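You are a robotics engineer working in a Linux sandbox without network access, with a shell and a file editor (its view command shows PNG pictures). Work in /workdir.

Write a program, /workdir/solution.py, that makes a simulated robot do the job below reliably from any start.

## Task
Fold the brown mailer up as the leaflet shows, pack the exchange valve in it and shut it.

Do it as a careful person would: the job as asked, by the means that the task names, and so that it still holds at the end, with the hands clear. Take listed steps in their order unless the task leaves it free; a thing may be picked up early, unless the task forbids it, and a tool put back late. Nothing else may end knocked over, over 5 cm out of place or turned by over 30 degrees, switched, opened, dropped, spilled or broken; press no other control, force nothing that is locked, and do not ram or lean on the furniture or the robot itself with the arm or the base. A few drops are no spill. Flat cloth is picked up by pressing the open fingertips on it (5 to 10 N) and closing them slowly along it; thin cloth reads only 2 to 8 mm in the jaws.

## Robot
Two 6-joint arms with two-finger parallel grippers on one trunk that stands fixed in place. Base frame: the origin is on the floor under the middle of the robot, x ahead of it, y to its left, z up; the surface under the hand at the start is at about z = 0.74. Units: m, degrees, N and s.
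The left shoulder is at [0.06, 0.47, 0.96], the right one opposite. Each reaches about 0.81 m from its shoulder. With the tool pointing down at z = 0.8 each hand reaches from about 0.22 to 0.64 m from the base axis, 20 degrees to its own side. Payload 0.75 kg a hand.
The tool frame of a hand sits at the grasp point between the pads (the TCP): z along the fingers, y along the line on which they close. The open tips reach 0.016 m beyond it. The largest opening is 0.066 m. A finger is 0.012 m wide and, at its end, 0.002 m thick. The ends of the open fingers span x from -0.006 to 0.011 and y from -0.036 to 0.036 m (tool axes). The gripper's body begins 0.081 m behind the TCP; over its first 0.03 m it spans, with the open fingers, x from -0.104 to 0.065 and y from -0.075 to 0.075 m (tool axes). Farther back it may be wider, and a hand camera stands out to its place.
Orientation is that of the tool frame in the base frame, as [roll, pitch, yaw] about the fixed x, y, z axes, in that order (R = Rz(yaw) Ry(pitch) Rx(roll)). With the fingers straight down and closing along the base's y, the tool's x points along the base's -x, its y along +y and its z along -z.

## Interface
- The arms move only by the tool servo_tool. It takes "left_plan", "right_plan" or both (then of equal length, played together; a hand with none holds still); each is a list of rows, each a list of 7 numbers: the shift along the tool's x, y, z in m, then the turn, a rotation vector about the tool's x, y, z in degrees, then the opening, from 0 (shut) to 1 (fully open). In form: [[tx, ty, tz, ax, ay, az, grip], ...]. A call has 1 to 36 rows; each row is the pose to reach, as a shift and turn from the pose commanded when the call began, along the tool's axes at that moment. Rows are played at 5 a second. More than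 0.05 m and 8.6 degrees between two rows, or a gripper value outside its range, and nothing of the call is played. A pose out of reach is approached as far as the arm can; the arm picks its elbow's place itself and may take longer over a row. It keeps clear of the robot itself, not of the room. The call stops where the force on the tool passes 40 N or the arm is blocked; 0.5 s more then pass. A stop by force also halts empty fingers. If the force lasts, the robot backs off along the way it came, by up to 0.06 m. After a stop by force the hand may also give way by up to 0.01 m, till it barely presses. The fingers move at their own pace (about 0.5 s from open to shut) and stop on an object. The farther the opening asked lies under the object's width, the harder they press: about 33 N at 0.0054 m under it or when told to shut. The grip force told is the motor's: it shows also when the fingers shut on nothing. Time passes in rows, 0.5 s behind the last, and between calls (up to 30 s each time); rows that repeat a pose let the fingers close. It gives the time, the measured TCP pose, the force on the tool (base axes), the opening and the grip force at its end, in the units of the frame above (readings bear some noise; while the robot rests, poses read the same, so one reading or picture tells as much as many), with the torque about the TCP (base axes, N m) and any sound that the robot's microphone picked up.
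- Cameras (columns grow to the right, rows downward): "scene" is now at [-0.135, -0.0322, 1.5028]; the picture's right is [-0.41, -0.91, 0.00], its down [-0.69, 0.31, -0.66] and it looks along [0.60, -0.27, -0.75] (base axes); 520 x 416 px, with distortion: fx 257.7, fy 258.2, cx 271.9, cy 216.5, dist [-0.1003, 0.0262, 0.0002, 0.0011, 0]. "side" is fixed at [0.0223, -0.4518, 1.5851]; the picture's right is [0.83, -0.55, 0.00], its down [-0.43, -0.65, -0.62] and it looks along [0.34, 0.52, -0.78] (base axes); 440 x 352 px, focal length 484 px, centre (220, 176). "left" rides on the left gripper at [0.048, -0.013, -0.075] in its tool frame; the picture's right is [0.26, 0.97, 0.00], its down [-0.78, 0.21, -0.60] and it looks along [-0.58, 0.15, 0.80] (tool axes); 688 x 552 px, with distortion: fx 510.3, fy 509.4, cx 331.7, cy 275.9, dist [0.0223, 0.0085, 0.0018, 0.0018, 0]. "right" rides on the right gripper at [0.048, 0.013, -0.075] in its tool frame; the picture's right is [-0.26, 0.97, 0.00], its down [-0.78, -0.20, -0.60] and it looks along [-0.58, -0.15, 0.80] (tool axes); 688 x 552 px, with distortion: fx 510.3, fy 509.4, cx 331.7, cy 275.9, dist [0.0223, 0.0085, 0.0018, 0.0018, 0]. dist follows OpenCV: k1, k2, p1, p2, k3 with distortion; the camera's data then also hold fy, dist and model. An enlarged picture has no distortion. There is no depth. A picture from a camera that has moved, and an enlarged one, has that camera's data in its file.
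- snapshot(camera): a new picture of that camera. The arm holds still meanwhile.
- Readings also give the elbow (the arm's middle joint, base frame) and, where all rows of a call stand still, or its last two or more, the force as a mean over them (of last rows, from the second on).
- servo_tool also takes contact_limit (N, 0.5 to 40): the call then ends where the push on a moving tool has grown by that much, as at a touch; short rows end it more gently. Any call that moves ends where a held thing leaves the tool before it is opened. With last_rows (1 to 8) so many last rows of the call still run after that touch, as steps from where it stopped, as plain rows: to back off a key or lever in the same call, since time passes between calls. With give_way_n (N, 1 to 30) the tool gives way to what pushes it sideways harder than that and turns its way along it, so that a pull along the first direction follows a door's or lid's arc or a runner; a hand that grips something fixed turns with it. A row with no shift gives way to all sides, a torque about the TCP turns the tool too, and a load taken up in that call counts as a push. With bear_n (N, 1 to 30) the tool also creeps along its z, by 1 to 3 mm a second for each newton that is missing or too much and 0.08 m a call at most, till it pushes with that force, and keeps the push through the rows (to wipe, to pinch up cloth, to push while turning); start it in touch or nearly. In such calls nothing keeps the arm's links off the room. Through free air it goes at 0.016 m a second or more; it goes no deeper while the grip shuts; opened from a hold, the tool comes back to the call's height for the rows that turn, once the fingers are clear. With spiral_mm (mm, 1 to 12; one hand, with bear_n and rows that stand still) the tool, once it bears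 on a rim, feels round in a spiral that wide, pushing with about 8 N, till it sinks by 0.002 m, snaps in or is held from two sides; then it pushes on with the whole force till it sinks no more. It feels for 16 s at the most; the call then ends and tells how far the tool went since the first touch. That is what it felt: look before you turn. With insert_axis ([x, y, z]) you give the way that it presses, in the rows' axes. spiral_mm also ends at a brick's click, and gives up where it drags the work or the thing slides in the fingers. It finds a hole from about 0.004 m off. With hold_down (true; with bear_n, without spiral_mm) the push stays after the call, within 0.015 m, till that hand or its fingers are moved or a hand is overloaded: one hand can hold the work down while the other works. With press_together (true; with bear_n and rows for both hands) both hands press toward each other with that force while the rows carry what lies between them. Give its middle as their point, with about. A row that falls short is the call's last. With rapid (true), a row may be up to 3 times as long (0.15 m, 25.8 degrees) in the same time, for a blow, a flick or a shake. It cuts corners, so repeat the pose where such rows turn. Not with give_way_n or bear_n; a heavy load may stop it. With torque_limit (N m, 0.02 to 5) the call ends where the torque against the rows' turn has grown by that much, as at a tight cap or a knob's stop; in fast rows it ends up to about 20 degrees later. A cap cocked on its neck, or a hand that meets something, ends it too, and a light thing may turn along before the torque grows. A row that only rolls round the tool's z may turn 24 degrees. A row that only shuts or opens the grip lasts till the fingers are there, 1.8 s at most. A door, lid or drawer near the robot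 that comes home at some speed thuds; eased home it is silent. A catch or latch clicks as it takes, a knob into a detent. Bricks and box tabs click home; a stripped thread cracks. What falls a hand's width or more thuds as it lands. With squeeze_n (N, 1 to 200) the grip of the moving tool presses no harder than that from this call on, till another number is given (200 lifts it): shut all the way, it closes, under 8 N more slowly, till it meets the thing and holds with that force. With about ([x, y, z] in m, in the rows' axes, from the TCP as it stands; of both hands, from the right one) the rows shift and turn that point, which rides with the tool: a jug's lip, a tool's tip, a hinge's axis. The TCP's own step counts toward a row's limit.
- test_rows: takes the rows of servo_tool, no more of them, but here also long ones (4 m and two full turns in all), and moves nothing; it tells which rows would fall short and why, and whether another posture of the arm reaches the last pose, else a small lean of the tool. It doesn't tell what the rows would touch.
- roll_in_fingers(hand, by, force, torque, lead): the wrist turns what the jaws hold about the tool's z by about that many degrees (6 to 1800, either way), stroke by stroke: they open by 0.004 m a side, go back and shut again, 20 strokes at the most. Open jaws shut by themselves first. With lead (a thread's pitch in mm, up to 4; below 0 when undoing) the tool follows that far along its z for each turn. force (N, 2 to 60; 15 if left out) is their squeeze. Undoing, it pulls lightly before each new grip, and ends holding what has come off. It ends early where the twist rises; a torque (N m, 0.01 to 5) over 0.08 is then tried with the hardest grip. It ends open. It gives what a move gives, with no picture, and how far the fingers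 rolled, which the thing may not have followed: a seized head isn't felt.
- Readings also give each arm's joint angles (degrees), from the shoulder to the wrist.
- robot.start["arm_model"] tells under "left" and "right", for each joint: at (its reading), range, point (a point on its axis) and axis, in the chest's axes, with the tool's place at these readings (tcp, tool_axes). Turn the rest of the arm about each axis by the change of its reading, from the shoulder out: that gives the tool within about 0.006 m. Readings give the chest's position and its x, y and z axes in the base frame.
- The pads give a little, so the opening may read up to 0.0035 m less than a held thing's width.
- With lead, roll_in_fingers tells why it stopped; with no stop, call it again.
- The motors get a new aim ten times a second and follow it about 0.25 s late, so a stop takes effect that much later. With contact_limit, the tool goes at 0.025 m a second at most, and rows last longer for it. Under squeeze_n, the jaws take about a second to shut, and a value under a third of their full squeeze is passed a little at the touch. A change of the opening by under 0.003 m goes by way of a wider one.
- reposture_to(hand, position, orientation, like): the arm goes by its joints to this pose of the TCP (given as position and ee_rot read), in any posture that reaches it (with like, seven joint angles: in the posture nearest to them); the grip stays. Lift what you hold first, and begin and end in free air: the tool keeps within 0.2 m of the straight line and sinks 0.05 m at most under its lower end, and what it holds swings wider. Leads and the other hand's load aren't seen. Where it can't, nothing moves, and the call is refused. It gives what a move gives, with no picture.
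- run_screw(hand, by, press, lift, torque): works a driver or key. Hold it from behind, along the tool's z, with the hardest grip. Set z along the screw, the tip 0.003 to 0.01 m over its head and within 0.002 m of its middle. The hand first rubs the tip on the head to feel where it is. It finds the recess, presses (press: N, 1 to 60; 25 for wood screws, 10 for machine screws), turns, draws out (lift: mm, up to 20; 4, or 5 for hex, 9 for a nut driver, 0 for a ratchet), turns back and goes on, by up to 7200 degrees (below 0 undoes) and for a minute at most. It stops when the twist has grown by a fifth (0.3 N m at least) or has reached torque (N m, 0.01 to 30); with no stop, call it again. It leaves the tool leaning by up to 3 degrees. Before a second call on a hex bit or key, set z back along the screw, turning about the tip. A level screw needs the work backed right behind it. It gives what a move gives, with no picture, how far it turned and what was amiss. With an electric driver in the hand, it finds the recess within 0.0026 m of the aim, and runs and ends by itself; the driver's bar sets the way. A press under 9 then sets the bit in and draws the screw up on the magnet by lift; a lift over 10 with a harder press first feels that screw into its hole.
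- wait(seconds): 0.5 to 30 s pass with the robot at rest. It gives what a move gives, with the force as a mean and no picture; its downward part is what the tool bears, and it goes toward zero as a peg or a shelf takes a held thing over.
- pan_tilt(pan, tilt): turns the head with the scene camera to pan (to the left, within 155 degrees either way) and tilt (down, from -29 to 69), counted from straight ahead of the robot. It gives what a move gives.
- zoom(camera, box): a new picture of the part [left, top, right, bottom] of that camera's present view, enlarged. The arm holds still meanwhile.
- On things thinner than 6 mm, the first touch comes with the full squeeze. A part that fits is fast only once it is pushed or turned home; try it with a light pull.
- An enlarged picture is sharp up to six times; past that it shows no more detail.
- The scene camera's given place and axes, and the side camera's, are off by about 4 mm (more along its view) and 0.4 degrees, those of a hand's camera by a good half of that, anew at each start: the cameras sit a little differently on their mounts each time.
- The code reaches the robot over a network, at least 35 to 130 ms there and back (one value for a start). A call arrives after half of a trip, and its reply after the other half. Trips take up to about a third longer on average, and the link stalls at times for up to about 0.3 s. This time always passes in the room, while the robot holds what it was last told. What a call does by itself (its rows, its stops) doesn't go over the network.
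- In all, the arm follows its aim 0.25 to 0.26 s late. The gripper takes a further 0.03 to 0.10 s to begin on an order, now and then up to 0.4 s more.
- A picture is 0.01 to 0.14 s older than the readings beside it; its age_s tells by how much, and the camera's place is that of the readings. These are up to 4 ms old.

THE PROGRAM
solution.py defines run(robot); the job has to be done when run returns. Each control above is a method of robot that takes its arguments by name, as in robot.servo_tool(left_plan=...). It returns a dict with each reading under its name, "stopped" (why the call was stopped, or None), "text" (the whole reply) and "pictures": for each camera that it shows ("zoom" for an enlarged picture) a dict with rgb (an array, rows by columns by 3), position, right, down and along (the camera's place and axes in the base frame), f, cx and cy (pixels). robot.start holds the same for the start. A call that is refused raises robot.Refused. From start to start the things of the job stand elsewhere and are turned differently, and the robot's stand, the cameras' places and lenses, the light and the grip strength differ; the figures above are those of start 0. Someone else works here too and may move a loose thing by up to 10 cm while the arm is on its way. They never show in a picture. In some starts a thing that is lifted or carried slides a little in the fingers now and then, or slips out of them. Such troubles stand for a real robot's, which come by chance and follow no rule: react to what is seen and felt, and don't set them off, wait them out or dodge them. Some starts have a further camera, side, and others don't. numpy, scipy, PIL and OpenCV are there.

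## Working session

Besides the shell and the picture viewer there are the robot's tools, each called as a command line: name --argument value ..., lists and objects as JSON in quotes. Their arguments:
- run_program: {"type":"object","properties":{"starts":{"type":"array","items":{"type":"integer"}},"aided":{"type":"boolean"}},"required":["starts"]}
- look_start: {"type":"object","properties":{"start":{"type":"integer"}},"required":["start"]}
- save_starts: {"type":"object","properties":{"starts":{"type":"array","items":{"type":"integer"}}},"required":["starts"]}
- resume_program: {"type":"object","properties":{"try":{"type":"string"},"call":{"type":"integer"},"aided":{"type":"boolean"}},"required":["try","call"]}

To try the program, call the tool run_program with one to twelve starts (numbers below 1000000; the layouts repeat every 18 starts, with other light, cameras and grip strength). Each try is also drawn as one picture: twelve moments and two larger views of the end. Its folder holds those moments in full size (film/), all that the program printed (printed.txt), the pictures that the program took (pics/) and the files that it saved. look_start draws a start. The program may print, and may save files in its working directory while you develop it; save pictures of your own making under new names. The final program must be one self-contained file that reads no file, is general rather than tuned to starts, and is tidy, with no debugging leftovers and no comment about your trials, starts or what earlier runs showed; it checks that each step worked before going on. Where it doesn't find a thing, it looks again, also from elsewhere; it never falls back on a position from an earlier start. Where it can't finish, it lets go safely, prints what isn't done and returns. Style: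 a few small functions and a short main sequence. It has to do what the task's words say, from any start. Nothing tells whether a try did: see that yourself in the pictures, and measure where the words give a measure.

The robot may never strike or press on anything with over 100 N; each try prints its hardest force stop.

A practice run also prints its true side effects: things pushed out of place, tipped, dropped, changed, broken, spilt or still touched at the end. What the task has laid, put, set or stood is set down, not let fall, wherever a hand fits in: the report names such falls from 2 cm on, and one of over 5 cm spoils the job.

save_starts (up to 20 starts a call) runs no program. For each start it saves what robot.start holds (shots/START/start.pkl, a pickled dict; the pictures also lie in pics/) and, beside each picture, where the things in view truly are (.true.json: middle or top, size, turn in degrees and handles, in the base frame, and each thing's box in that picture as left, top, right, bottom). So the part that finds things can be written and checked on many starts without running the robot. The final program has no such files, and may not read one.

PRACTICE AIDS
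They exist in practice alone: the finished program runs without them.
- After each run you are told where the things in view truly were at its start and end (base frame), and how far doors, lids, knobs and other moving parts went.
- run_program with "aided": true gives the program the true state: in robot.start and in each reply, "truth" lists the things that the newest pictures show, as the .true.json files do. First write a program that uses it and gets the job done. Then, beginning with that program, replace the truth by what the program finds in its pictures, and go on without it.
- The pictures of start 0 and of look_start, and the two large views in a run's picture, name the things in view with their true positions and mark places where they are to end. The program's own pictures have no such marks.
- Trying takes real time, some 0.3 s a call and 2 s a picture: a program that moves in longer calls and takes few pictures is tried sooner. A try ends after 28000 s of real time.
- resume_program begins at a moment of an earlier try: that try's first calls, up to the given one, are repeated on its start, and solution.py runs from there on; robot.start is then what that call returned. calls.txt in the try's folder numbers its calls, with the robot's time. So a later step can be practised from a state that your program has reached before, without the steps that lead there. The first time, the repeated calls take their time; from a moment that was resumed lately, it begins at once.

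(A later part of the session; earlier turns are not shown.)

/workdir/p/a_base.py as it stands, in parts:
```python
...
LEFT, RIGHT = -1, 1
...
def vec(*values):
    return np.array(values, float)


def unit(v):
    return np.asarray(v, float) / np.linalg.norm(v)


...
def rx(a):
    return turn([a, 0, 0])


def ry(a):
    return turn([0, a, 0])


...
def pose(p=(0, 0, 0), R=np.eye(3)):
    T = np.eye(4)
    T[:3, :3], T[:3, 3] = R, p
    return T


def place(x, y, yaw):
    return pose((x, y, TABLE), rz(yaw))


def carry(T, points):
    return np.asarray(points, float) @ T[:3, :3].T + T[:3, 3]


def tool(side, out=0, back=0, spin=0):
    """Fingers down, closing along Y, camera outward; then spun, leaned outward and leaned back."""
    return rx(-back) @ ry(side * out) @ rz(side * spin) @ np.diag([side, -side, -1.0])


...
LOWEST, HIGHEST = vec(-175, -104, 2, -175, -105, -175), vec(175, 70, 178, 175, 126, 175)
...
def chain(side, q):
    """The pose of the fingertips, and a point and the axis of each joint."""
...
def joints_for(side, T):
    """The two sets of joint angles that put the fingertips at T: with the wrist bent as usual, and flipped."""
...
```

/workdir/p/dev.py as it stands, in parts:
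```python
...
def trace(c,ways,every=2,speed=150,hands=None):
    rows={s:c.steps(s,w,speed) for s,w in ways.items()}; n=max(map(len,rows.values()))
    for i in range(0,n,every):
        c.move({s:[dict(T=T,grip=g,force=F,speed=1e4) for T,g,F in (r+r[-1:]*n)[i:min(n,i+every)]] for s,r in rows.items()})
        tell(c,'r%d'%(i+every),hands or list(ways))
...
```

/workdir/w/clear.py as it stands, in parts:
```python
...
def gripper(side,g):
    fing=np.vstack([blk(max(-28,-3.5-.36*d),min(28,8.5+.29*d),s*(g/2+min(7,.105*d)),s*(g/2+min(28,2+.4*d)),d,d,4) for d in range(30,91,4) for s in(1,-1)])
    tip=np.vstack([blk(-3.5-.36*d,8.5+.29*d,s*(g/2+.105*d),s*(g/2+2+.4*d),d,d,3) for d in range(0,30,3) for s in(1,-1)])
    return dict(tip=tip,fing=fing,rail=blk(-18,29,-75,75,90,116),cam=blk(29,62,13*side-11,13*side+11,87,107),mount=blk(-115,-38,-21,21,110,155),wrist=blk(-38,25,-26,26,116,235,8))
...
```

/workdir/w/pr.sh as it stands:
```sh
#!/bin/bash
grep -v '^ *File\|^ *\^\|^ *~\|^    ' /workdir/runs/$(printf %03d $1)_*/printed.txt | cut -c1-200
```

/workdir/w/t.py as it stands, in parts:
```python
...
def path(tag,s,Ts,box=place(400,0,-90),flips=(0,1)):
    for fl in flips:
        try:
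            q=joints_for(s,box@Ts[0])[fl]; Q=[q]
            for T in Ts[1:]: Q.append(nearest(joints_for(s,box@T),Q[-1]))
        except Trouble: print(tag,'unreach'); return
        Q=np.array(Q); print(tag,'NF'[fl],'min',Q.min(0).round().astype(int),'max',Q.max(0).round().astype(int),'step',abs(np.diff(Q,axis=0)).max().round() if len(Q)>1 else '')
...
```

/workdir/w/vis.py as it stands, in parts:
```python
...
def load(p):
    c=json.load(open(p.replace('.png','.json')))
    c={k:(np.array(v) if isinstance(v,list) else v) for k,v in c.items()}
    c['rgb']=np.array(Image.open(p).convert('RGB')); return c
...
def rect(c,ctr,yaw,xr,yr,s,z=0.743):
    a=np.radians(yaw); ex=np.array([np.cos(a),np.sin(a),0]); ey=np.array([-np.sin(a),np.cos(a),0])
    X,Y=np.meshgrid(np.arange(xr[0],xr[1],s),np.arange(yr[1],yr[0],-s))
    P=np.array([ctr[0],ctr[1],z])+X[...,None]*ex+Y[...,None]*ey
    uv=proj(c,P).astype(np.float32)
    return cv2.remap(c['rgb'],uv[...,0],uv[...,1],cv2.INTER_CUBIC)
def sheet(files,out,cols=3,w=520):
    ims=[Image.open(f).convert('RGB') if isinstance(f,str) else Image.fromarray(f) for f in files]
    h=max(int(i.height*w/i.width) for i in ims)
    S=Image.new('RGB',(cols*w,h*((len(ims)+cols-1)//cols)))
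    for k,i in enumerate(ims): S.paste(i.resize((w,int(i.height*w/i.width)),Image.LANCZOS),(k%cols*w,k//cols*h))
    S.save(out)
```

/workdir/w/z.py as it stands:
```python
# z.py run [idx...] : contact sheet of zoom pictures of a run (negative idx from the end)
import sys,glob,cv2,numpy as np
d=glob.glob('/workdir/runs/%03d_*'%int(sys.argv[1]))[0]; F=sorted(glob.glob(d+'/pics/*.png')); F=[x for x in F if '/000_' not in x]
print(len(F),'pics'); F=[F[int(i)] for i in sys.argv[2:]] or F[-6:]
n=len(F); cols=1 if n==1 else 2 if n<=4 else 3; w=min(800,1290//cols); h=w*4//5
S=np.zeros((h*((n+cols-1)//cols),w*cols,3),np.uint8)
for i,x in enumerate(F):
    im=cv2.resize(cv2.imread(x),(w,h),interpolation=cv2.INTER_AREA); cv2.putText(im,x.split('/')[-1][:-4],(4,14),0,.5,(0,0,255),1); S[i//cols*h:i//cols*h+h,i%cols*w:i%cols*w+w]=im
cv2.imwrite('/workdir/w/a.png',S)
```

run_program --starts '[4]' --aided true

```text
start 4: the program ran to its end; ended at 648 s after 182 calls; force stops 0; side effects: none; picture: runs/060_start4/film.png
truly, at the start (base frame, m): brown mailer middle [0.32, 0.021, 0.741], turned -83.0 degrees; exchange valve middle [0.491, -0.175, 0.763], turned 6.0 degrees; brown mailer inside top [0.324, 0.021, 0.743], turned -83.0 degrees; brown mailer right wall top middle [0.339, -0.138, 0.741], turned to 0.0 degrees (shut 90.0, open 0.0); brown mailer right inner wall middle [0.342, -0.17, 0.741], turned to 0.0 degrees (shut 90.0, open 0.0); brown mailer right outer wall middle [0.335, -0.106, 0.741], turned to -0.0 degrees (shut 90.0, open 0.0); brown mailer right front ear middle [0.248, -0.109, 0.741], turned to -0.0 degrees (shut 90.0, open 0.0); brown mailer left outer wall middle [0.306, 0.148, 0.741], turned to -0.0 degrees (shut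 90.0, open 0.0); brown mailer left back ear middle [0.393, 0.151, 0.741], turned to 0.0 degrees (shut 90.0, open 0.0); brown mailer left wall top middle [0.302, 0.18, 0.741], turned to 0.0 degrees (shut 90.0, open 0.0); brown mailer right back ear middle [0.42, -0.09, 0.741], turned to 0.0 degrees (shut 90.0, open 0.0); brown mailer left inner wall middle [0.299, 0.211, 0.741], turned to 0.0 degrees (shut 90.0, open 0.0); brown mailer left front ear middle [0.221, 0.131, 0.741], turned to -0.0 degrees (shut 90.0, open 0.0); brown mailer back wall middle [0.408, 0.031, 0.741], turned to -0.0 degrees (shut 90.0, open 0.0); brown mailer front wall middle [0.233, 0.011, 0.741], turned to 0.0 degrees (shut 90.0, open 0.0); brown mailer left lid wing middle [0.483, 0.148, 0.741], turned to 0.0 degrees (shut 90.0, open 0.0)
truly, at the end (base frame, m): brown mailer middle [0.422, 0.002, 0.741], turned -99.0 degrees; exchange valve middle [0.427, 0.002, 0.766], turned -99.0 degrees; brown mailer inside top [0.426, 0.002, 0.743], turned -99.0 degrees; brown mailer left inner wall middle [0.452, 0.189, 0.753], turned to 9.6 degrees (shut 90.0, open 0.0); brown mailer right wall top middle [0.399, -0.136, 0.785], turned to 39.8 degrees (shut 90.0, open 0.0); brown mailer right inner wall middle [0.403, -0.112, 0.803], turned to 66.9 degrees (shut 90.0, open 0.0); brown mailer left front ear middle [0.378, 0.132, 0.769], turned to -2.7 degrees (shut 90.0, open 0.0); brown mailer left lid wing middle [0.441, 0.087, 0.824], turned to 92.1 degrees (shut 90.0, open 0.0); brown mailer right lid wing middle [0.414, -0.084, 0.824], turned to 90.8 degrees (shut 90.0, open 0.0); brown mailer left wall top middle [0.448, 0.16, 0.742], turned to 11.9 degrees (shut 90.0, open 0.0); brown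 mailer right outer wall middle [0.403, -0.115, 0.762], turned to 44.0 degrees (shut 90.0, open 0.0); brown mailer left outer wall middle [0.442, 0.128, 0.742], turned to 0.0 degrees (shut 90.0, open 0.0); brown mailer right back ear middle [0.441, -0.101, 0.771], turned to 81.9 degrees (shut 90.0, open 0.0); brown mailer right front ear middle [0.37, -0.086, 0.772], turned to 88.9 degrees (shut 90.0, open 0.0); brown mailer left back ear middle [0.472, 0.093, 0.771], turned to 84.0 degrees (shut 90.0, open 0.0); brown mailer tuck flap middle [0.377, 0.01, 0.872], turned to 54.8 degrees (shut 90.0, open 0.0)
truly, parts that move: brown mailer right wall top turns from 90 (shut) to 0 (open) degrees: 0 at the start, -0.8 to 71.3 on the way, 39.8 at the end; brown mailer right inner wall turns from 90 (shut) to 0 (open) degrees: 0 at the start, -0.1 to 117.6 on the way, 66.9 at the end; brown mailer right outer wall turns from 90 (shut) to 0 (open) degrees: -0 at the start, -0 to 92 on the way, 44 at the end; brown mailer right front ear turns from 90 (shut) to 0 (open) degrees: -0 at the start, -7.4 to 156 on the way, 88.9 at the end; brown mailer left outer wall turns from 90 (shut) to 0 (open) degrees: -0 at the start, -0 to 0.7 on the way, 0 at the end; brown mailer left back ear turns from 90 (shut) to 0 (open) degrees: 0 at the start, -16 to 145.5 on the way, 84 at the end; brown mailer left wall top turns from 90 (shut) to 0 (open) degrees: 0 at the start, 0 to 15.1 on the way, 11.9 at the end; brown mailer right back ear turns from 90 (shut) to 0 (open) degrees: 0 at the start, -3.2 to 136.1 on the way, 81.9 at the end
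 -91.0] back=87 Lw=104 Rbe=84 |l err[1, -1, 0] F[-4, -2, 2] w2.2 |r err[3, 1, 0] F[-3, 4, 1] w2.0
148 155 box [406.0, -1.0, -90.0] flap=52 Lw=157 |l err[-2, 2, -1] F[-5, -4, 2] w16.1 |r err[3, 0, -1] F[1, 1, 4] w2.0
149 155 box [405.0, -1.0, -90.0]  |l err[4, -3, -2] F[-2, -2, 1] w18.7 |r err[2, -2, -1] F[1, 1, 4] w2.0
152 flap box [404.0, -1.0, -89.8] Lw=92 Rbe=82
154 flap held box [404.0, -1.0, -90.0] back=84 lid=2 flap=55 |l err[1, 3, 2] F[-1, 0, 8] w1.8
156 wing held box [402.0, -1.0, -90.9]  |l err[2, 3, 2] F[-3, -1, 8] w2.0 |r err[2, 4, -1] F[2, -1, 0] w1.8
157 105 box [402.0, -1.0, -91.0] back=82 lid=4 Ro=55 Rt=42 Ri=71 Rw=103 |l err[3, 2, 2] F[1, 1, 9] w2.0 |r err[2, 1, -2] F[4, 0, 0] w2.2
160 155 box [402.0, -1.0, -91.4] back=85 Ro=52 Ri=68 Rw=153 |l err[3, 2, 2] F[-3, -1, 8] w2.0 |r err[5, 5, -1] F[4, -3, 1] w17.5
161 155 box [402.0, -1.0, -91.4]  |l err[3, 1, 2] F[-3, 0, 10] w2.0 |r err[4, 5, 0] F[4, -1, 2] w17.5
164 flap box [402.0, -1.0, -91.4] Ro=46 Rt=40 Rw=94
167 ready box [401.0, -1.0, -92.1]  |l err[0, 0, 1] F[7, 7, 2] w0.1 |r err[2, 3, 2] F[-3, 8, -2] w0.2
168 r3 box [401.0, -1.0, -92.1] back=92 lid=12 flap=56 Rbe=88 Ro=44 Rw=91 |l err[1, 0, 1] F[6, 5, 2] w0.1 |r err[0, 1, 2] F[-3, 5, -2] w0.2
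169 r6 box [401.0, -1.0, -92.1] lid=22 flap=76 |l err[0, -1, 6] F[2, 1, 6] w0.1 |r err[0, 1, 2] F[-3, 5, -2] w0.2
170 r9 box [402.0, -2.0, -91.0] lid=34 flap=83 |l err[2, -2, 7] F[1, -1, 6] w0.1 |r err[0, 1, 2] F[-3, 5, -2] w0.2
171 r12 box [410.0, -3.0, -91.0] lid=52 flap=78 |l err[3, -8, -4] F[-1, -5, 6] w0.1 |r err[1, 2, 3] F[-3, 6, -3] w0.2
172 r15 box [410.0, -3.0, -91.0] lid=62 |l err[4, -8, -3] F[0, -5, 6] w0.1 |r err[1, 3, 2] F[-2, 9, -4] w0.2
173 r18 box [412.0, -3.0, -91.0] lid=72 flap=76 |l err[4, -7, -1] F[-1, -7, 4] w0.1 |r err[2, 4, 3] F[-3, 10, -2] w0.2
174 r21 box [413.0, -4.0, -92.0] front=89 lid=82 flap=70 |l err[3, -4, 0] F[2, -4, 4] w0.1 |r err[3, 3, 4] F[0, 4, -2] w0.2
175 r24 box [413.0, -4.0, -93.0] front=92 lid=85 |l err[3, -3, 1] F[1, -4, 5] w0.1 |r err[3, 3, 4] F[0, 5, -1] w0.2
176 in box [413.0, -4.0, -93.0]  |l err[2, -3, 0] F[-1, -4, 5] w0.1
177 let box [413.0, -4.0, -93.0] front=83 lid=75 flap=58 |l err[-1, 0, -2] F[3, 2, -2] w0.1
178 pressed box [418.0, 1.0, -99.0] front=92 back=89 lid=82 flap=79 Rbe=85 |l err[5, -10, -2] F[2, -2, 3] w0.1
180 shut box [422.0, 2.0, -99.1] flap=55 Rbe=82
182 end box [422.0, 2.0, -99.1] front~92 back~89 lid~82 flap=55 Lfe=-3 Lbe=84 Lt=12 Li=10 Lw=92 Rfe=89 Rbe=82 Ro=44 Rt=40 Ri=67 Rw=91
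```

```bash
cd /workdir; w/pr.sh 60 | head -75
```

```text
4 start box [320.0, 21.0, -83.5] 
6 grip box [320.0, 21.0, -83.5]  |r err[0, 0, 1] F[1, -1, 4] w35.4
7 set box [320.0, 21.0, -83.5]  |r err[1, -3, 1] F[1, -6, 6] w35.3
10 aside box [320.0, 21.0, -83.5] 
16 dragged box [320.0, 3.0, -89.8] 
21 push 1.3 box [321.0, 3.0, -90.0]  |l err[0, -1, 1] F[-15, -6, 8] w41.2 |r err[1, 0, -1] F[14, -8, 22] w0.0
22 pried box [321.0, 4.0, -90.0] Lw=35 |l err[-1, 0, -2] F[-7, 3, 0] w40.8 |r err[0, 0, 0] F[14, -8, 20] w0.0
27 wing box [322.0, 5.0, -89.8] Lw=12
31 pinch box [323.0, 6.0, -89.3] Lw=35 |l err[-1, -1, -2] F[-2, -4, 1] w1.9 |r err[0, 0, -1] F[4, -1, 18] w0.0
32 80 box [323.0, 6.0, -89.1] back=76 lid=5 |l err[0, 2, 0] F[2, 5, -3] w1.9 |r err[0, 0, -1] F[4, -1, 18] w0.0
33 slid box [403.0, 8.0, -93.6] back=71 lid=9 Lw=4 |l err[0, -3, -2] F[-2, -4, 3] w1.9 |r err[-5, -8, 0] F[5, -5, 10] w0.0
36 over box [411.0, -2.0, -94.0] back=139 lid=15 Lbe=-4 Lw=-13 |l err[0, 3, 8] F[-2, -1, 10] w2.1
38 off box [414.0, 3.0, -97.0] back=83 Lw=2 Rbe=-3 |l err[1, 2, 1] F[0, 4, -3] w39.8
40 back box [414.0, 3.0, -96.5] 
42 tipped box [419.0, 3.0, -96.0] tilt17 z0.759 back=70 Lw=4 |l err[0, 0, 0] F[0, -8, 1] w2.0
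44 both box [419.0, 4.0, -96.5] tilt16 z0.758 front=14 |l err[0, 1, 0] F[0, -6, 1] w2.0 |r err[1, 0, 0] F[3, 0, 3] w2.3
50 pried box [415.0, 5.0, -97.2] front~106 back~83 Lw=2
55 over box [416.0, 6.0, -97.2] front=138 back=80 Lfe=-2 Rfe=-3 |l err[2, -5, 2] F[-8, -10, 9] w25.7 |r err[-1, 1, 0] F[4, -2, 17] w0.0
59 front box [417.0, 7.0, -97.2] front~82
63 back box [420.0, 15.0, -95.0] front=59 back=82 Lbe=146 Rfe=-6 |l err[-1, 1, 2] F[-2, -3, 3] w0.0
67 front box [421.0, 16.0, -95.0] back=76 Lbe=84 |l err[3, -3, -1] F[2, 3, -1] w0.0
71 ears box [423.0, 16.0, -95.2] 
75 back box [424.0, 15.0, -95.0] front=66 back=82 Rbe=136 |r err[2, 1, 0] F[4, -3, 2] w0.0
79 front box [424.0, 15.0, -95.2] back=76 Rfe=155 Rbe=79 |r err[0, 0, -1] F[4, -1, 2] w0.0
83 ears box [426.0, 13.0, -95.2] Rfe=92
91 push 1.4 box [428.0, 12.0, -96.8] front=83 back=83 |l err[0, -2, 1] F[-11, -2, 3] w41.1 |r err[2, 2, -1] F[15, -4, 26] w0.0
92 pried box [428.0, 12.0, -97.0] Lt=15 Li=28 |l err[-3, -2, -3] F[-8, -1, 3] w40.5 |r err[2, 2, -1] F[14, -3, 24] w0.0
94 free box [428.0, 12.0, -97.0] Li=9
95 outer up box [429.0, 12.0, -97.2] Lt=12 |l err[2, -3, 0] F[-1, -3, 1] w0.0
96 arc box [429.0, 12.0, -97.2]  |l err[-4, -6, -15] F[-1, -3, 2] w0.0
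97 bar box [429.0, 13.0, -97.2] front=76 Lfe=-2 |l err[-2, -13, -28] F[0, 1, 1] w0.0
98 bar box [429.0, 13.0, -97.2] front=74 |l err[-3, -15, -29] F[0, 1, 1] w0.0
99 off box [429.0, 13.0, -97.2]  |l err[1, 1, 0] F[1, 3, -2] w0.0
100 up box [429.0, 13.0, -97.2]  |l err[-1, -2, -1] F[-2, -3, 2] w64.4
   101 pinch o0.1 t11.9 i9.5 sum21.5 tab x218.03 z24.71 w0.0 gf21 tips[-101.4, -34.1, 19.5] F[3, 4, -2] 
   102 slid o0.0 t11.9 i9.5 sum21.4 tab x218.07 z24.50 w0.0 gf21 tips[-105.6, -40.3, 6.1] F[-5, -5, 20] 
   103 open o0.0 t11.9 i9.5 sum21.4 tab x218.07 z24.50 w19.8 gf0 tips[-100.3, -39.9, 7.0] F[-1, -1, 0] 
   104 pressed o0.0 t11.9 i9.5 sum21.4 tab x218.07 z24.50 w0.0 gf23 tips[-102.7, -28.0, 25.2] F[0, 0, 1] 
   105 off o0.0 t11.9 i9.5 sum21.4 tab x218.07 z24.50 w0.0 gf22 tips[-289.7, -13.5, 202.2] F[0, 2, -2] UNSEEN
107 side box [430.0, 14.0, -97.2] 
115 push 1.5 box [431.0, 13.0, -97.0] front=78 |l err[0, 1, 0] F[-12, -5, 28] w0.0 |r err[0, 0, 0] F[15, -4, 10] w41.1
116 pried box [431.0, 13.0, -97.0] Rt=15 Ri=28 |l err[0, 1, 0] F[-11, -6, 27] w0.0 |r err[3, 0, -4] F[8, -1, 2] w40.7
118 free box [431.0, 13.0, -97.0] Ri=10
119 outer up box [432.0, 13.0, -96.6] back=80 Rbe=90 Ro=90 Rt=8 Ri=22 |r err[1, 0, -1] F[4, -3, 1] w0.0
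120 arc box [432.0, 13.0, -96.6] Rfe=97 Rbe=95 Rt=67 Ri=41 |r err[-1, 0, 1] F[2, -3, 12] w0.0
121 bar box [432.0, 13.0, -96.4] Rfe=100 Rbe=101 Ro=92 Ri=39 |r err[-3, 0, 1] F[2, 0, 21] w0.0
122 bar box [432.0, 13.0, -96.7] front=81 Lfe=-4 Rt=71 Ri=36 |r err[-3, 0, 0] F[4, 0, 22] w0.0
123 off box [432.0, 13.0, -96.8] Rfe=92 Rbe=80 Ro=52 Rt=40 Ri=19 |r err[-1, 0, -1] F[-3, 2, -2] w0.0
124 up box [432.0, 13.0, -96.7] Rbe=87 Ro=81 Rt=62 Ri=28 |r err[2, 1, 0] F[2, -2, 2] w64.3
   125 pinch o90.3 t62.0 i117.6 sum269.9 tab x92.05 z3.37 w8.1 gf28 tips[95.1, -34.8, 27.8] F[-2, 2, 4] 
   126 slid o90.2 t64.1 i115.7 sum270.0 tab x92.15 z3.16 w8.9 gf14 tips[95.7, -34.5, 13.0] F[-3, 2, 20] 
   127 open o89.8 t61.4 i112.1 sum263.3 tab x85.80 z3.88 w19.6 gf0 tips[95.5, -36.1, 12.6] F[0, -1, 0] 
   128 pressed o51.9 t38.1 i80.0 sum170.0 tab x75.75 z64.12 w0.0 gf20 tips[86.4, -13.1, 64.1] F[-3, 1, 26] 
   129 off o49.8 t38.1 i67.6 sum155.5 tab x82.08 z77.06 w0.0 gf19 tips[289.7, -13.6, 201.2] F[0, 3, -1] 
131 side box [432.0, 13.0, -96.3] back~83 Rfe=89 Rbe=81 Ro=50 Rt=38 Ri=68
133 grip box [432.0, 13.0, -96.3]  |r err[0, 0, 1] F[2, -5, 2] w35.2
134 set box [432.0, 13.0, -96.4]  |r err[0, -1, 0] F[0, -1, 8] w35.2
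136 packed box [432.0, 13.0, -96.4] 
138 flap held box [432.0, 13.0, -96.0]  |r err[1, 2, -2] F[4, -2, 6] w2.0
139 100 box [432.0, 13.0, -96.0] back=80 lid=6 flap=98 Rbe=80 |r err[1, 2, 0] F[4, -1, 8] w2.0
143 wing held box [432.0, 12.0, -97.0] back=83 lid=2 flap=53 |l err[2, -1, -1] F[0, -2, 1] w2.1 |r err[2, 2, -1] F[0, 0, 0] w2.0
144 slid box [409.0, 1.0, -91.0] back=90 lid=-3 Lfe=-3 Rbe=87 |l err[0, -1, 1] F[1, 4, -4] w1.8 |r err[1, 0, -1] F[-4, 5, 1] w2.0
145 105 box [406.0, -1.0, -91.0] back=87 Lw=104 Rbe=84 |l err[1, -1, 0] F[-4, -2, 2] w2.2 |r err[3, 1, 0] F[-3, 4, 1] w2.0
148 155 box [406.0, -1.0, -90.0] flap=52 Lw=157 |l err[-2, 2, -1] F[-5, -4, 2] w16.1 |r err[3, 0, -1] F[1, 1, 4] w2.0
149 155 box [405.0, -1.0, -90.0]  |l err[4, -3, -2] F[-2, -2, 1] w18.7 |r err[2, -2, -1] F[1, 1, 4] w2.0
152 flap box [404.0, -1.0, -89.8] Lw=92 Rbe=82
154 flap held box [404.0, -1.0, -90.0] back=84 lid=2 flap=55 |l err[1, 3, 2] F[-1, 0, 8] w1.8
156 wing held box [402.0, -1.0, -90.9]  |l err[2, 3, 2] F[-3, -1, 8] w2.0 |r err[2, 4, -1] F[2, -1, 0] w1.8
157 105 box [402.0, -1.0, -91.0] back=82 lid=4 Ro=55 Rt=42 Ri=71 Rw=103 |l err[3, 2, 2] F[1, 1, 9] w2.0 |r err[2, 1, -2] F[4, 0, 0] w2.2
160 155 box [402.0, -1.0, -91.4] back=85 Ro=52 Ri=68 Rw=153 |l err[3, 2, 2] F[-3, -1, 8] w2.0 |r err[5, 5, -1] F[4, -3, 1] w17.5
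161 155 box [402.0, -1.0, -91.4]  |l err[3, 1, 2] F[-3, 0, 10] w2.0 |r err[4, 5, 0] F[4, -1, 2] w17.5
164 flap box [402.0, -1.0, -91.4] Ro=46 Rt=40 Rw=94
167 ready box [401.0, -1.0, -92.1]  |l err[0, 0, 1] F[7, 7, 2] w0.1 |r err[2, 3, 2] F[-3, 8, -2] w0.2
168 r3 box [401.0, -1.0, -92.1] back=92 lid=12 flap=56 Rbe=88 Ro=44 Rw=91 |l err[1, 0, 1] F[6, 5, 2] w0.1 |r err[0, 1, 2] F[-3, 5, -2] w0.2
169 r6 box [401.0, -1.0, -92.1] lid=22 flap=76 |l err[0, -1, 6] F[2, 1, 6] w0.1 |r err[0, 1, 2] F[-3, 5, -2] w0.2
```

```bash
cd /workdir; for d in runs/*; do echo "$d $(stat -c %y $d/solution.py | cut -c12-19) $(stat -c %y $d/film.png 2>/dev/null| cut -c12-19) $(tail -1 $d/calls.txt | cut -c1-40)"; done | head -70; nproc; cat runs/060_start4/calls.txt | cut -c1-60 | awk 'NR%12==0'
```

```text
runs/002_start5 07:40:38 00:00:00 7 5.0 s zoom
runs/003_start5 07:54:27 00:00:00 17 8.9 s snapshot
runs/004_start16 07:56:36 00:00:00 9 4.9 s zoom
runs/005_start4 07:58:49 00:00:00 43 54.4 s servo_tool
runs/006_start4 08:01:44 00:00:00 160 177.6 s reposture_to
runs/006_start9 08:01:44 00:00:00 160 190.0 s reposture_to
runs/007_start11 08:08:23 00:00:00 254 363.1 s servo_tool
runs/007_start4 08:08:24 00:00:00 254 367.0 s servo_tool
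runs/008_start4 08:29:29 00:00:00 38 48.3 s servo_tool
runs/009_start4 08:31:34 00:00:00 27 24.9 s snapshot
runs/010_start4 08:33:49 00:00:00 51 139.6 s zoom
runs/011_start4 08:40:37 00:00:00 17 28.6 s zoom
runs/012_start4 08:42:50 00:00:00 34 34.7 s zoom
runs/013_start4 08:45:28 00:00:00 41 53.2 s servo_tool
runs/014_start4 08:47:52 00:00:00 39 139.0 s wait
runs/015_start4 08:53:40 00:00:00 57 138.6 s servo_tool
runs/016_start4 13:18:28 00:00:00 7 15.4 s servo_tool
runs/017_start4 13:19:34 00:00:00 21 45.4 s zoom
runs/018_start4 13:21:29 00:00:00 29 57.1 s zoom
runs/019_start4 13:25:07 00:00:00 45 90.8 s servo_tool
runs/020_start4 13:27:58 00:00:00 50 94.2 s zoom
runs/021_start4 13:30:06 00:00:00 71 120.4 s reposture_to
runs/022_start4 13:32:44 00:00:00 61 104.5 s zoom
runs/023_start4 13:38:43 00:00:00 31 77.6 s servo_tool
runs/024_start4 13:44:36 00:00:00 35 47.4 s servo_tool
runs/025_start4 13:46:57 00:00:00 40 83.0 s servo_tool
runs/026_start4 13:50:19 00:00:00 23 41.1 s servo_tool
runs/027_start4 13:52:17 00:00:00 44 117.0 s servo_tool
runs/028_start4 13:56:45 00:00:00 82 219.4 s servo_tool
runs/029_start4 14:04:51 00:00:00 51 121.4 s servo_tool
runs/030_start4 14:11:01 00:00:00 90 240.3 s servo_tool
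runs/031_start4 14:18:40 00:00:00 50 144.2 s zoom
runs/032_start4 14:22:39 00:00:00 47 132.6 s snapshot
runs/033_start4 14:37:44 00:00:00 41 118.6 s reposture_to
runs/034_start4 14:41:58 00:00:00 41 118.7 s reposture_to
runs/035_start4 14:43:00 00:00:00 54 153.4 s zoom
runs/036_start4 14:45:13 00:00:00 65 189.4 s zoom
runs/037_start4 14:48:00 00:00:00 81 240.1 s reposture_to
runs/038_start4 14:52:36 00:00:00 110 322.4 s zoom
runs/039_start4 14:57:18 00:00:00 110 329.4 s servo_tool
runs/040_start4 15:00:28 00:00:00 116 338.4 s zoom
runs/041_start4 15:03:16 00:00:00 109 328.3 s servo_tool
runs/042_start4 15:05:00 00:00:00 121 348.6 s zoom
runs/043_start4 15:07:34 00:00:00 115 335.4 s servo_tool
runs/044_start4 15:10:02 00:00:00 120 348.5 s servo_tool
runs/045_start4 15:11:43 00:00:00 127 360.3 s servo_tool
runs/046_start4 15:14:02 00:00:00 130 360.7 s zoom
runs/047_start4 15:17:13 00:00:00 114 351.4 s servo_tool
runs/048_start4 15:18:58 00:00:00 124 377.5 s zoom
runs/049_start4 15:21:09 00:00:00 128 382.3 s zoom
runs/050_start4 15:56:31 00:00:00 122 369.7 s zoom
runs/051_start4 15:58:46 00:00:00 130 387.4 s zoom
runs/052_start4 16:01:02 00:00:00 124 376.9 s zoom
runs/053_start4 16:03:33 00:00:00 143 442.0 s servo_tool
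runs/054_start4 16:15:48 00:00:00 146 452.9 s zoom
runs/055_start4 16:32:00 00:00:00 170 540.5 s servo_tool
runs/056_start4 16:36:43 00:00:00 183 574.2 s servo_tool
runs/057_start4 16:44:23 00:00:00 182 594.4 s reposture_to
runs/058_start4 16:52:12 00:00:00 196 628.8 s zoom
runs/059_start4 16:57:27 00:00:00 199 644.5 s zoom
runs/060_start4 17:06:44 00:00:00 182 647.6 s zoom
2
12 23.4 s reposture_to
24 59.0 s wait
36 100.8 s servo_tool
48 146.3 s wait
60 187.9 s reposture_to
72 237.6 s reposture_to
84 287.4 s reposture_to
96 330.3 s servo_tool
108 373.2 s reposture_to
120 415.9 s servo_tool
132 458.1 s reposture_to
144 511.0 s servo_tool
156 559.1 s servo_tool
168 605.6 s servo_tool
180 627.0 s zoom
```

```bash
cd /workdir; ls runs/060_start4/pics | grep png | tr '\n' ' '; python w/z.py 60 5 6 7 8 9 10
```

```text
000_left.png 000_right.png 000_scene.png 000_side.png 005_zoom.png 013_zoom.png 021_zoom.png 036_zoom.png 056_zoom.png 070_zoom.png 082_zoom.png 098_zoom.png 112_zoom.png 141_zoom.png 168_zoom.png 174_zoom.png 193_zoom.png 206_zoom.png 223_zoom.png 226_zoom.png 16 pics
```

View /workdir/w/a.png

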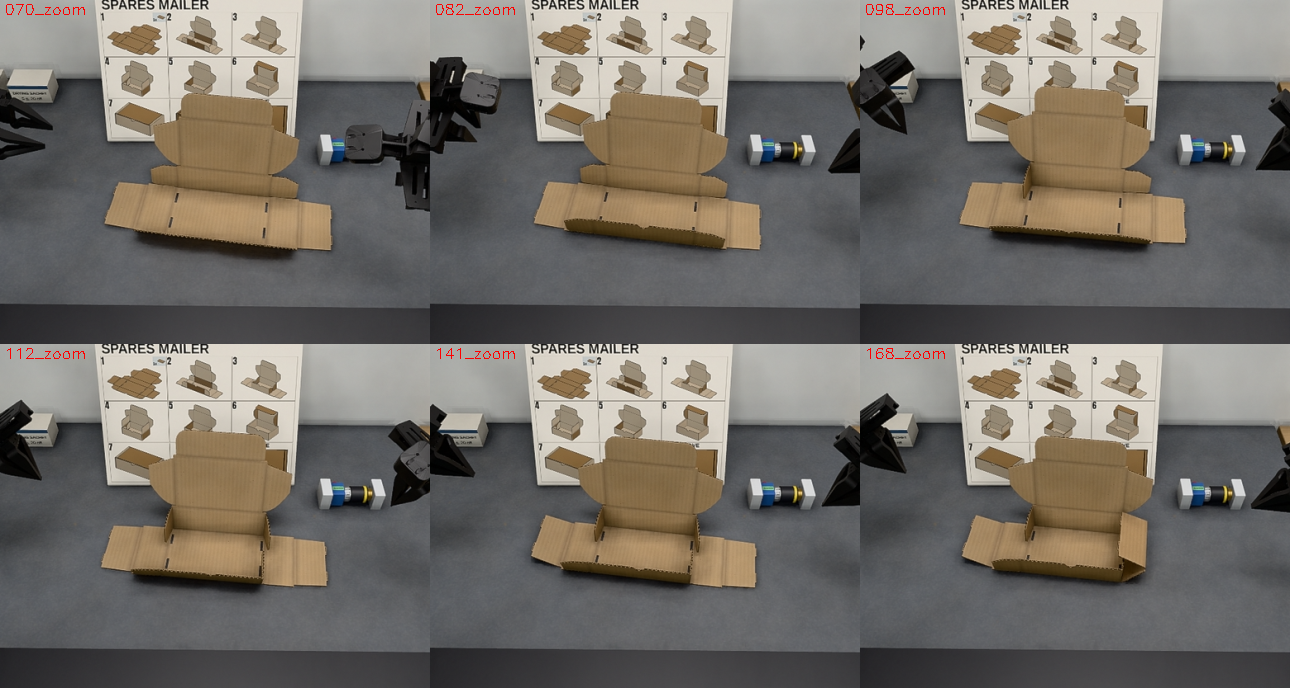

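```bash
cd /workdir; stat -c '%n %y %z' runs/00[67]_*/{printed.txt,calls.txt,film.png,solution.py} runs/060*/{printed.txt,solution.py,states.pkl} runs/00[67]_*/*.pkl| cut -c1-130; cat runs/060_start4/calls.txt | head -5; python -c "import mujoco; print(mujoco.__version__)"; free -g
```

```text
runs/006_start4/printed.txt 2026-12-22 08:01:45.092025624 +0000 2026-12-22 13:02:41.686816700 +0000
runs/006_start9/printed.txt 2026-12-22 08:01:44.714732244 +0000 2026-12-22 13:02:41.686816700 +0000
runs/007_start11/printed.txt 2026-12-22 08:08:23.822084348 +0000 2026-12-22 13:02:41.686816700 +0000
runs/007_start4/printed.txt 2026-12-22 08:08:25.195914270 +0000 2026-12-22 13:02:41.686816700 +0000
runs/006_start4/calls.txt 1970-01-01 00:00:00.000000000 +0000 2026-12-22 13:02:41.686816700 +0000
runs/006_start9/calls.txt 1970-01-01 00:00:00.000000000 +0000 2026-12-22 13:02:41.686816700 +0000
runs/007_start11/calls.txt 1970-01-01 00:00:00.000000000 +0000 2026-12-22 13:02:41.686816700 +0000
runs/007_start4/calls.txt 1970-01-01 00:00:00.000000000 +0000 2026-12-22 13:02:41.686816700 +0000
runs/006_start4/film.png 1970-01-01 00:00:00.000000000 +0000 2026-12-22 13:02:41.698816700 +0000
runs/006_start9/film.png 1970-01-01 00:00:00.000000000 +0000 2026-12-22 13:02:41.694816700 +0000
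runs/007_start11/film.png 1970-01-01 00:00:00.000000000 +0000 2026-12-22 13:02:41.702816701 +0000
runs/007_start4/film.png 1970-01-01 00:00:00.000000000 +0000 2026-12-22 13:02:41.702816701 +0000
runs/006_start4/solution.py 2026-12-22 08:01:44.574095324 +0000 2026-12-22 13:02:41.686816700 +0000
runs/006_start9/solution.py 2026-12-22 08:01:44.137124911 +0000 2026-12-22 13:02:41.686816700 +0000
runs/007_start11/solution.py 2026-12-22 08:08:23.328671675 +0000 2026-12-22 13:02:41.686816700 +0000
runs/007_start4/solution.py 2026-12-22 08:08:24.702090057 +0000 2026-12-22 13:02:41.686816700 +0000
runs/060_start4/printed.txt 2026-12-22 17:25:10.672793700 +0000 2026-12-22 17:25:10.672793700 +0000
runs/060_start4/solution.py 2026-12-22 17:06:44.666468225 +0000 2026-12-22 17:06:44.666468225 +0000
runs/060_start4/states.pkl 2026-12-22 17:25:10.672793700 +0000 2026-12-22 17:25:10.672793700 +0000
runs/006_start4/cal.pkl 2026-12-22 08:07:19.214816817 +0000 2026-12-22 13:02:41.686816700 +0000
runs/006_start4/log.pkl 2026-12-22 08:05:12.631716448 +0000 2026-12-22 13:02:41.690816700 +0000
runs/006_start9/cal.pkl 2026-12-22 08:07:08.408240468 +0000 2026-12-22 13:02:41.686816700 +0000
runs/006_start9/log.pkl 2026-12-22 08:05:25.976945872 +0000 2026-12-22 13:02:41.694816700 +0000
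runs/007_start11/log.pkl 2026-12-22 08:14:04.316967735 +0000 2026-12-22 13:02:41.690816700 +0000
runs/007_start4/log.pkl 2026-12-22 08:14:11.821997657 +0000 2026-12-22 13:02:41.690816700 +0000
1 2.5 s reposture_to
2 5.0 s reposture_to
3 6.3 s pan_tilt
4 6.3 s zoom
5 8.2 s reposture_to
3.10.0
               total        used        free      shared  buff/cache   available
Mem:               3           0           3           0           0           3
Swap:              0           0           0
```

```bash
cd /workdir; python - <<'E'
import sys; sys.path.insert(0,'w')
from vis import *
ims=[]
for k in range(18):
    c=load(f'shots/{k}/pics/000_scene.png'); ims.append(rect(c,(0.4,0.0),-90,(-.55,.55),(-.3,.45),.0034))
sheet(ims,'w/a.png',4,323)
c=load('runs/060_start4/pics/005_zoom.png'); print(c['rgb'].shape,{k:v for k,v in c.items() if k!='rgb'})
F=sorted(glob.glob('runs/006_start9/pics/*_left.png'))[1:5]; sheet(F,'w/b.png',2,640)
E
```

```text
(417, 520, 3) {'position': array([-0.1312, -0.    ,  1.4984]), 'right': array([ 0., -1.,  0.]), 'down': array([-0.7882,  0.    , -0.6155]), 'along': array([ 0.6155,  0.    , -0.7882]), 'f': 567.8, 'cx': 265.3, 'cy': 240.2, 'age_s': 0.121}Traceback (most recent call last):
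  File "<stdin>", line 8, in <module>
  File "/workdir/w/vis.py", line 30, in sheet
    h=max(int(i.height*w/i.width) for i in ims)
ValueError: max() iterable argument is empty
```

View /workdir/w/a.png

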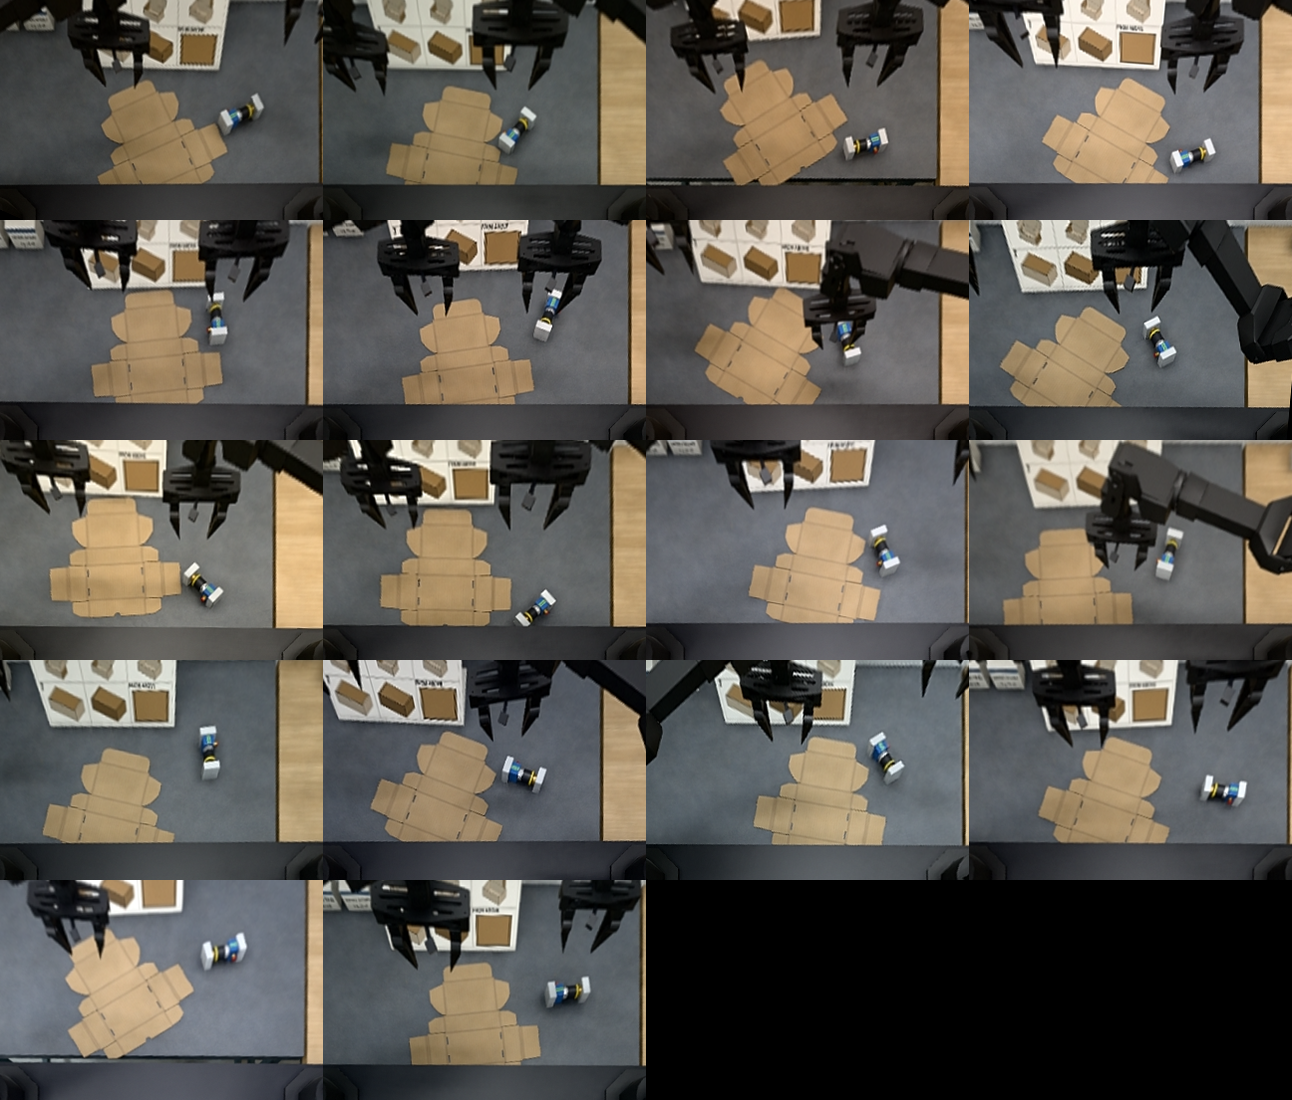

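View /workdir/w/b.png

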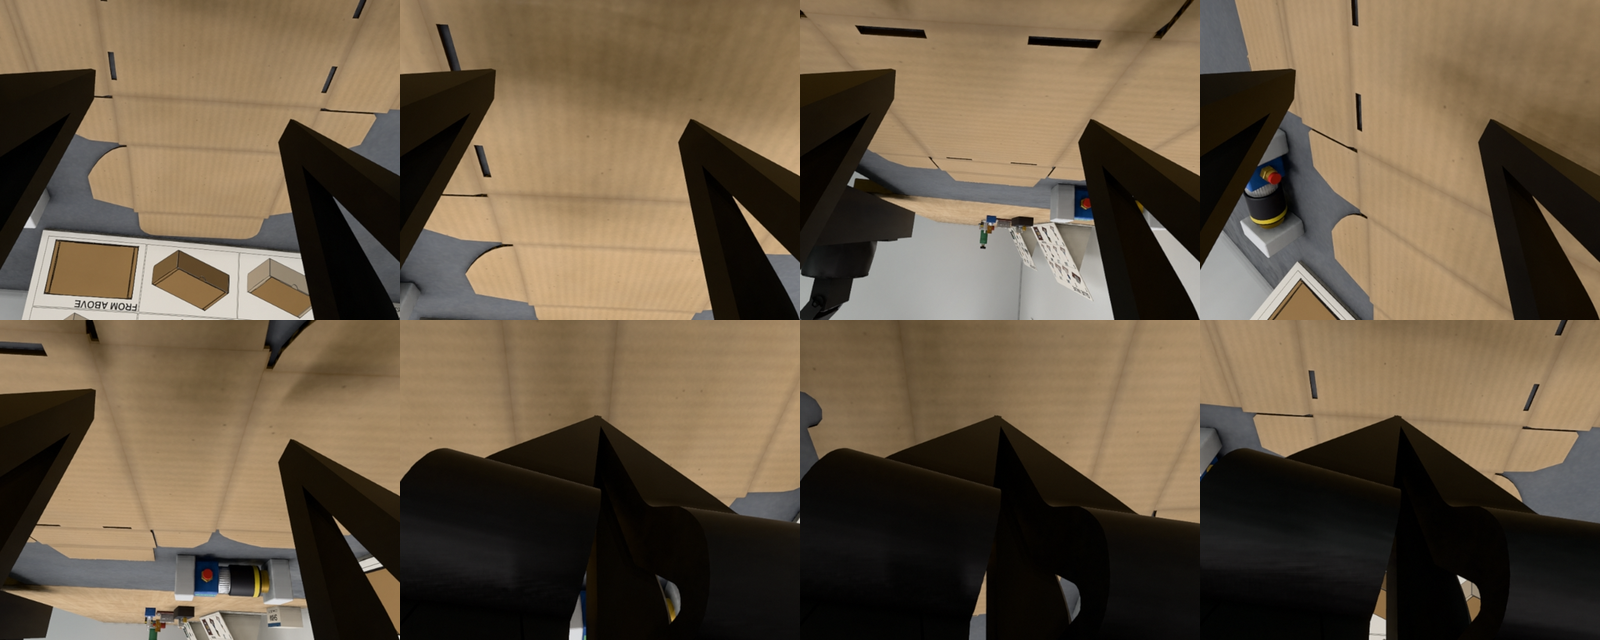

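```bash
cd /workdir; ls -d runs/*/pics | wc -l; for d in runs/0[3-6]*; do echo -n "$(basename $d | cut -c1-3):$(ls $d/pics 2>/dev/null| grep -c png) "; done; echo; cat > w/calsel.py <<'E'
import sys,itertools; sys.path.insert(0,'/workdir/w')
from clear import *
s=RIGHT; F=place(400,0,-90)
def cam(s): return vec(48,13*s,-91), unit((-.58,-.15*s,.8))
def view(s,out,back,spin,dist,Y=0,X=0):
    R=tool(s,out,back,spin); o,a=cam(s)
    return F@pose(vec(X,Y,0)-R@(o+dist*a),R)
def jac(s,q,camera):
    T,P,A=chain(s,q); p=carry(T,cam(s)[0]) if camera else T[:3,3]
    J=np.zeros((6,15)); J[:3,:6]=np.radians(np.cross(A,p-P)).T; J[3:,:6]=A.T; J[:3,6:9]=np.eye(3)
    if camera: J[:3,9:12]=T[:3,:3]; J[3:,12:]=T[:3,:3]
    return J,T
work=[(pose((128,0,0),tool(s,25)),0),(pose((100,-30,30),ry(10)@tool(s,0,12,90)),1),(pose((219,0,0),ry(45)@tool(s,0,0,90)),1),(pose((111,60,130),tool(s,78)),1),(pose((22,-20,0),tool(s,32,0,70)),0),(pose((40,-70,30),tool(s,0,-20)),0),(pose((100,80,0),rx(-90)@tool(s,78)),1)]
W=np.vstack([jac(s,joints_for(s,F@T)[fl],0)[0][:3] for T,fl in work])
C=[]
for out,back,spin,dist,fl in itertools.product((-10,10,30,50),(-40,-20,0,20),(-135,-90,-45,0,45,90,135,180),(260,330),(0,1)):
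    qs=[]
    try:
        for X in(-50,0,90): T=view(s,out,back,spin,dist,0,X); qs.append(joints_for(s,T)[fl])
    except Trouble: continue
    qs=np.array(qs); q=qs[0]; a=T[:3,:3]@cam(s)[1]
    if (qs<LOWEST+12).any() or (qs>HIGHEST-12).any() or a[2]>-.72 or qs[:,2].min()<30 or abs(qs[:,4]).min()<12: continue
    G=carry(T,np.vstack(list(gripper(s,66).values()))); wr=chain(s,q)[1][3]
    if G[:,2].min()<740+95 or G[:,0].max()>520 or wr[0]>400 or np.hypot(np.maximum(G[:,0]-176,0),np.maximum(G[:,2]-835,0)).min()<60: continue
    J,T=jac(s,q,1); L=a*dist; K=np.cross(np.eye(3),L)
    M=np.vstack([(J[:3]+np.radians(K.T@J[3:]))/.4,J[3:]/.15]); C.append(((out,back,spin,dist,fl),M.T@M,q,T[2,3]-740))
print(len(C),sum(c[0][4] for c in C))
P=np.diag(1/np.r_[2,1,1,4,4,4,8,8,4,2.5,2.5,2.5,.25,.25,.25]**2)
def cost(S): return np.sqrt(np.trace(W@np.linalg.inv(P+sum(C[i][1] for i in S))@W.T)/len(work))
S=[]
for n in range(10):
    S.append(min((i for i in range(len(C)) if i not in S),key=lambda i:cost(S+[i]))); print(C[S[-1]][0],np.round(C[S[-1]][2]),round(C[S[-1]][3]),round(cost(S),2))
E
python w/calsel.py
```

```text
43
030:6 031:10 032:2 033:1 034:1 035:4 036:6 037:3 038:7 039:3 040:3 041:1 042:2 043:1 044:1 045:1 046:3 047:1 048:2 049:4 050:2 051:2 052:2 053:7 054:2 055:4 056:4 057:5 058:7 059:4 060:20 
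67 26
(30, 0, -135, 260, 0) [57. 38. 69. 21. 49. 91.] 147 6.34
(50, -20, 135, 260, 1) [  42.   31.   94. -104.  -26.  -76.] 141 3.01
(10, -40, 180, 260, 1) [ 76.  57.  43. 140. -64.  -4.] 119 1.45
(-10, 0, 0, 260, 0) [ 57.  51.  42.  -6.  95. -33.] 133 0.96
(10, -40, 45, 330, 1) [ 63.  12. 113. 126. -37. 144.] 162 0.79
(50, 20, -90, 330, 0) [ 39.  17. 109.  68.  52.   5.] 180 0.7
(30, -40, 180, 260, 0) [  72.   33.   90.  -61.   26. -159.] 134 0.64
(50, -20, 135, 260, 0) [ 42.  31.  94.  76.  26. 104.] 141 0.6
(50, -40, 180, 330, 1) [ 67.  12. 120.  19. -13. 117.] 193 0.57
(-10, 0, -45, 260, 0) [65. 55. 36. -4. 98. 19.] 125 0.54
```

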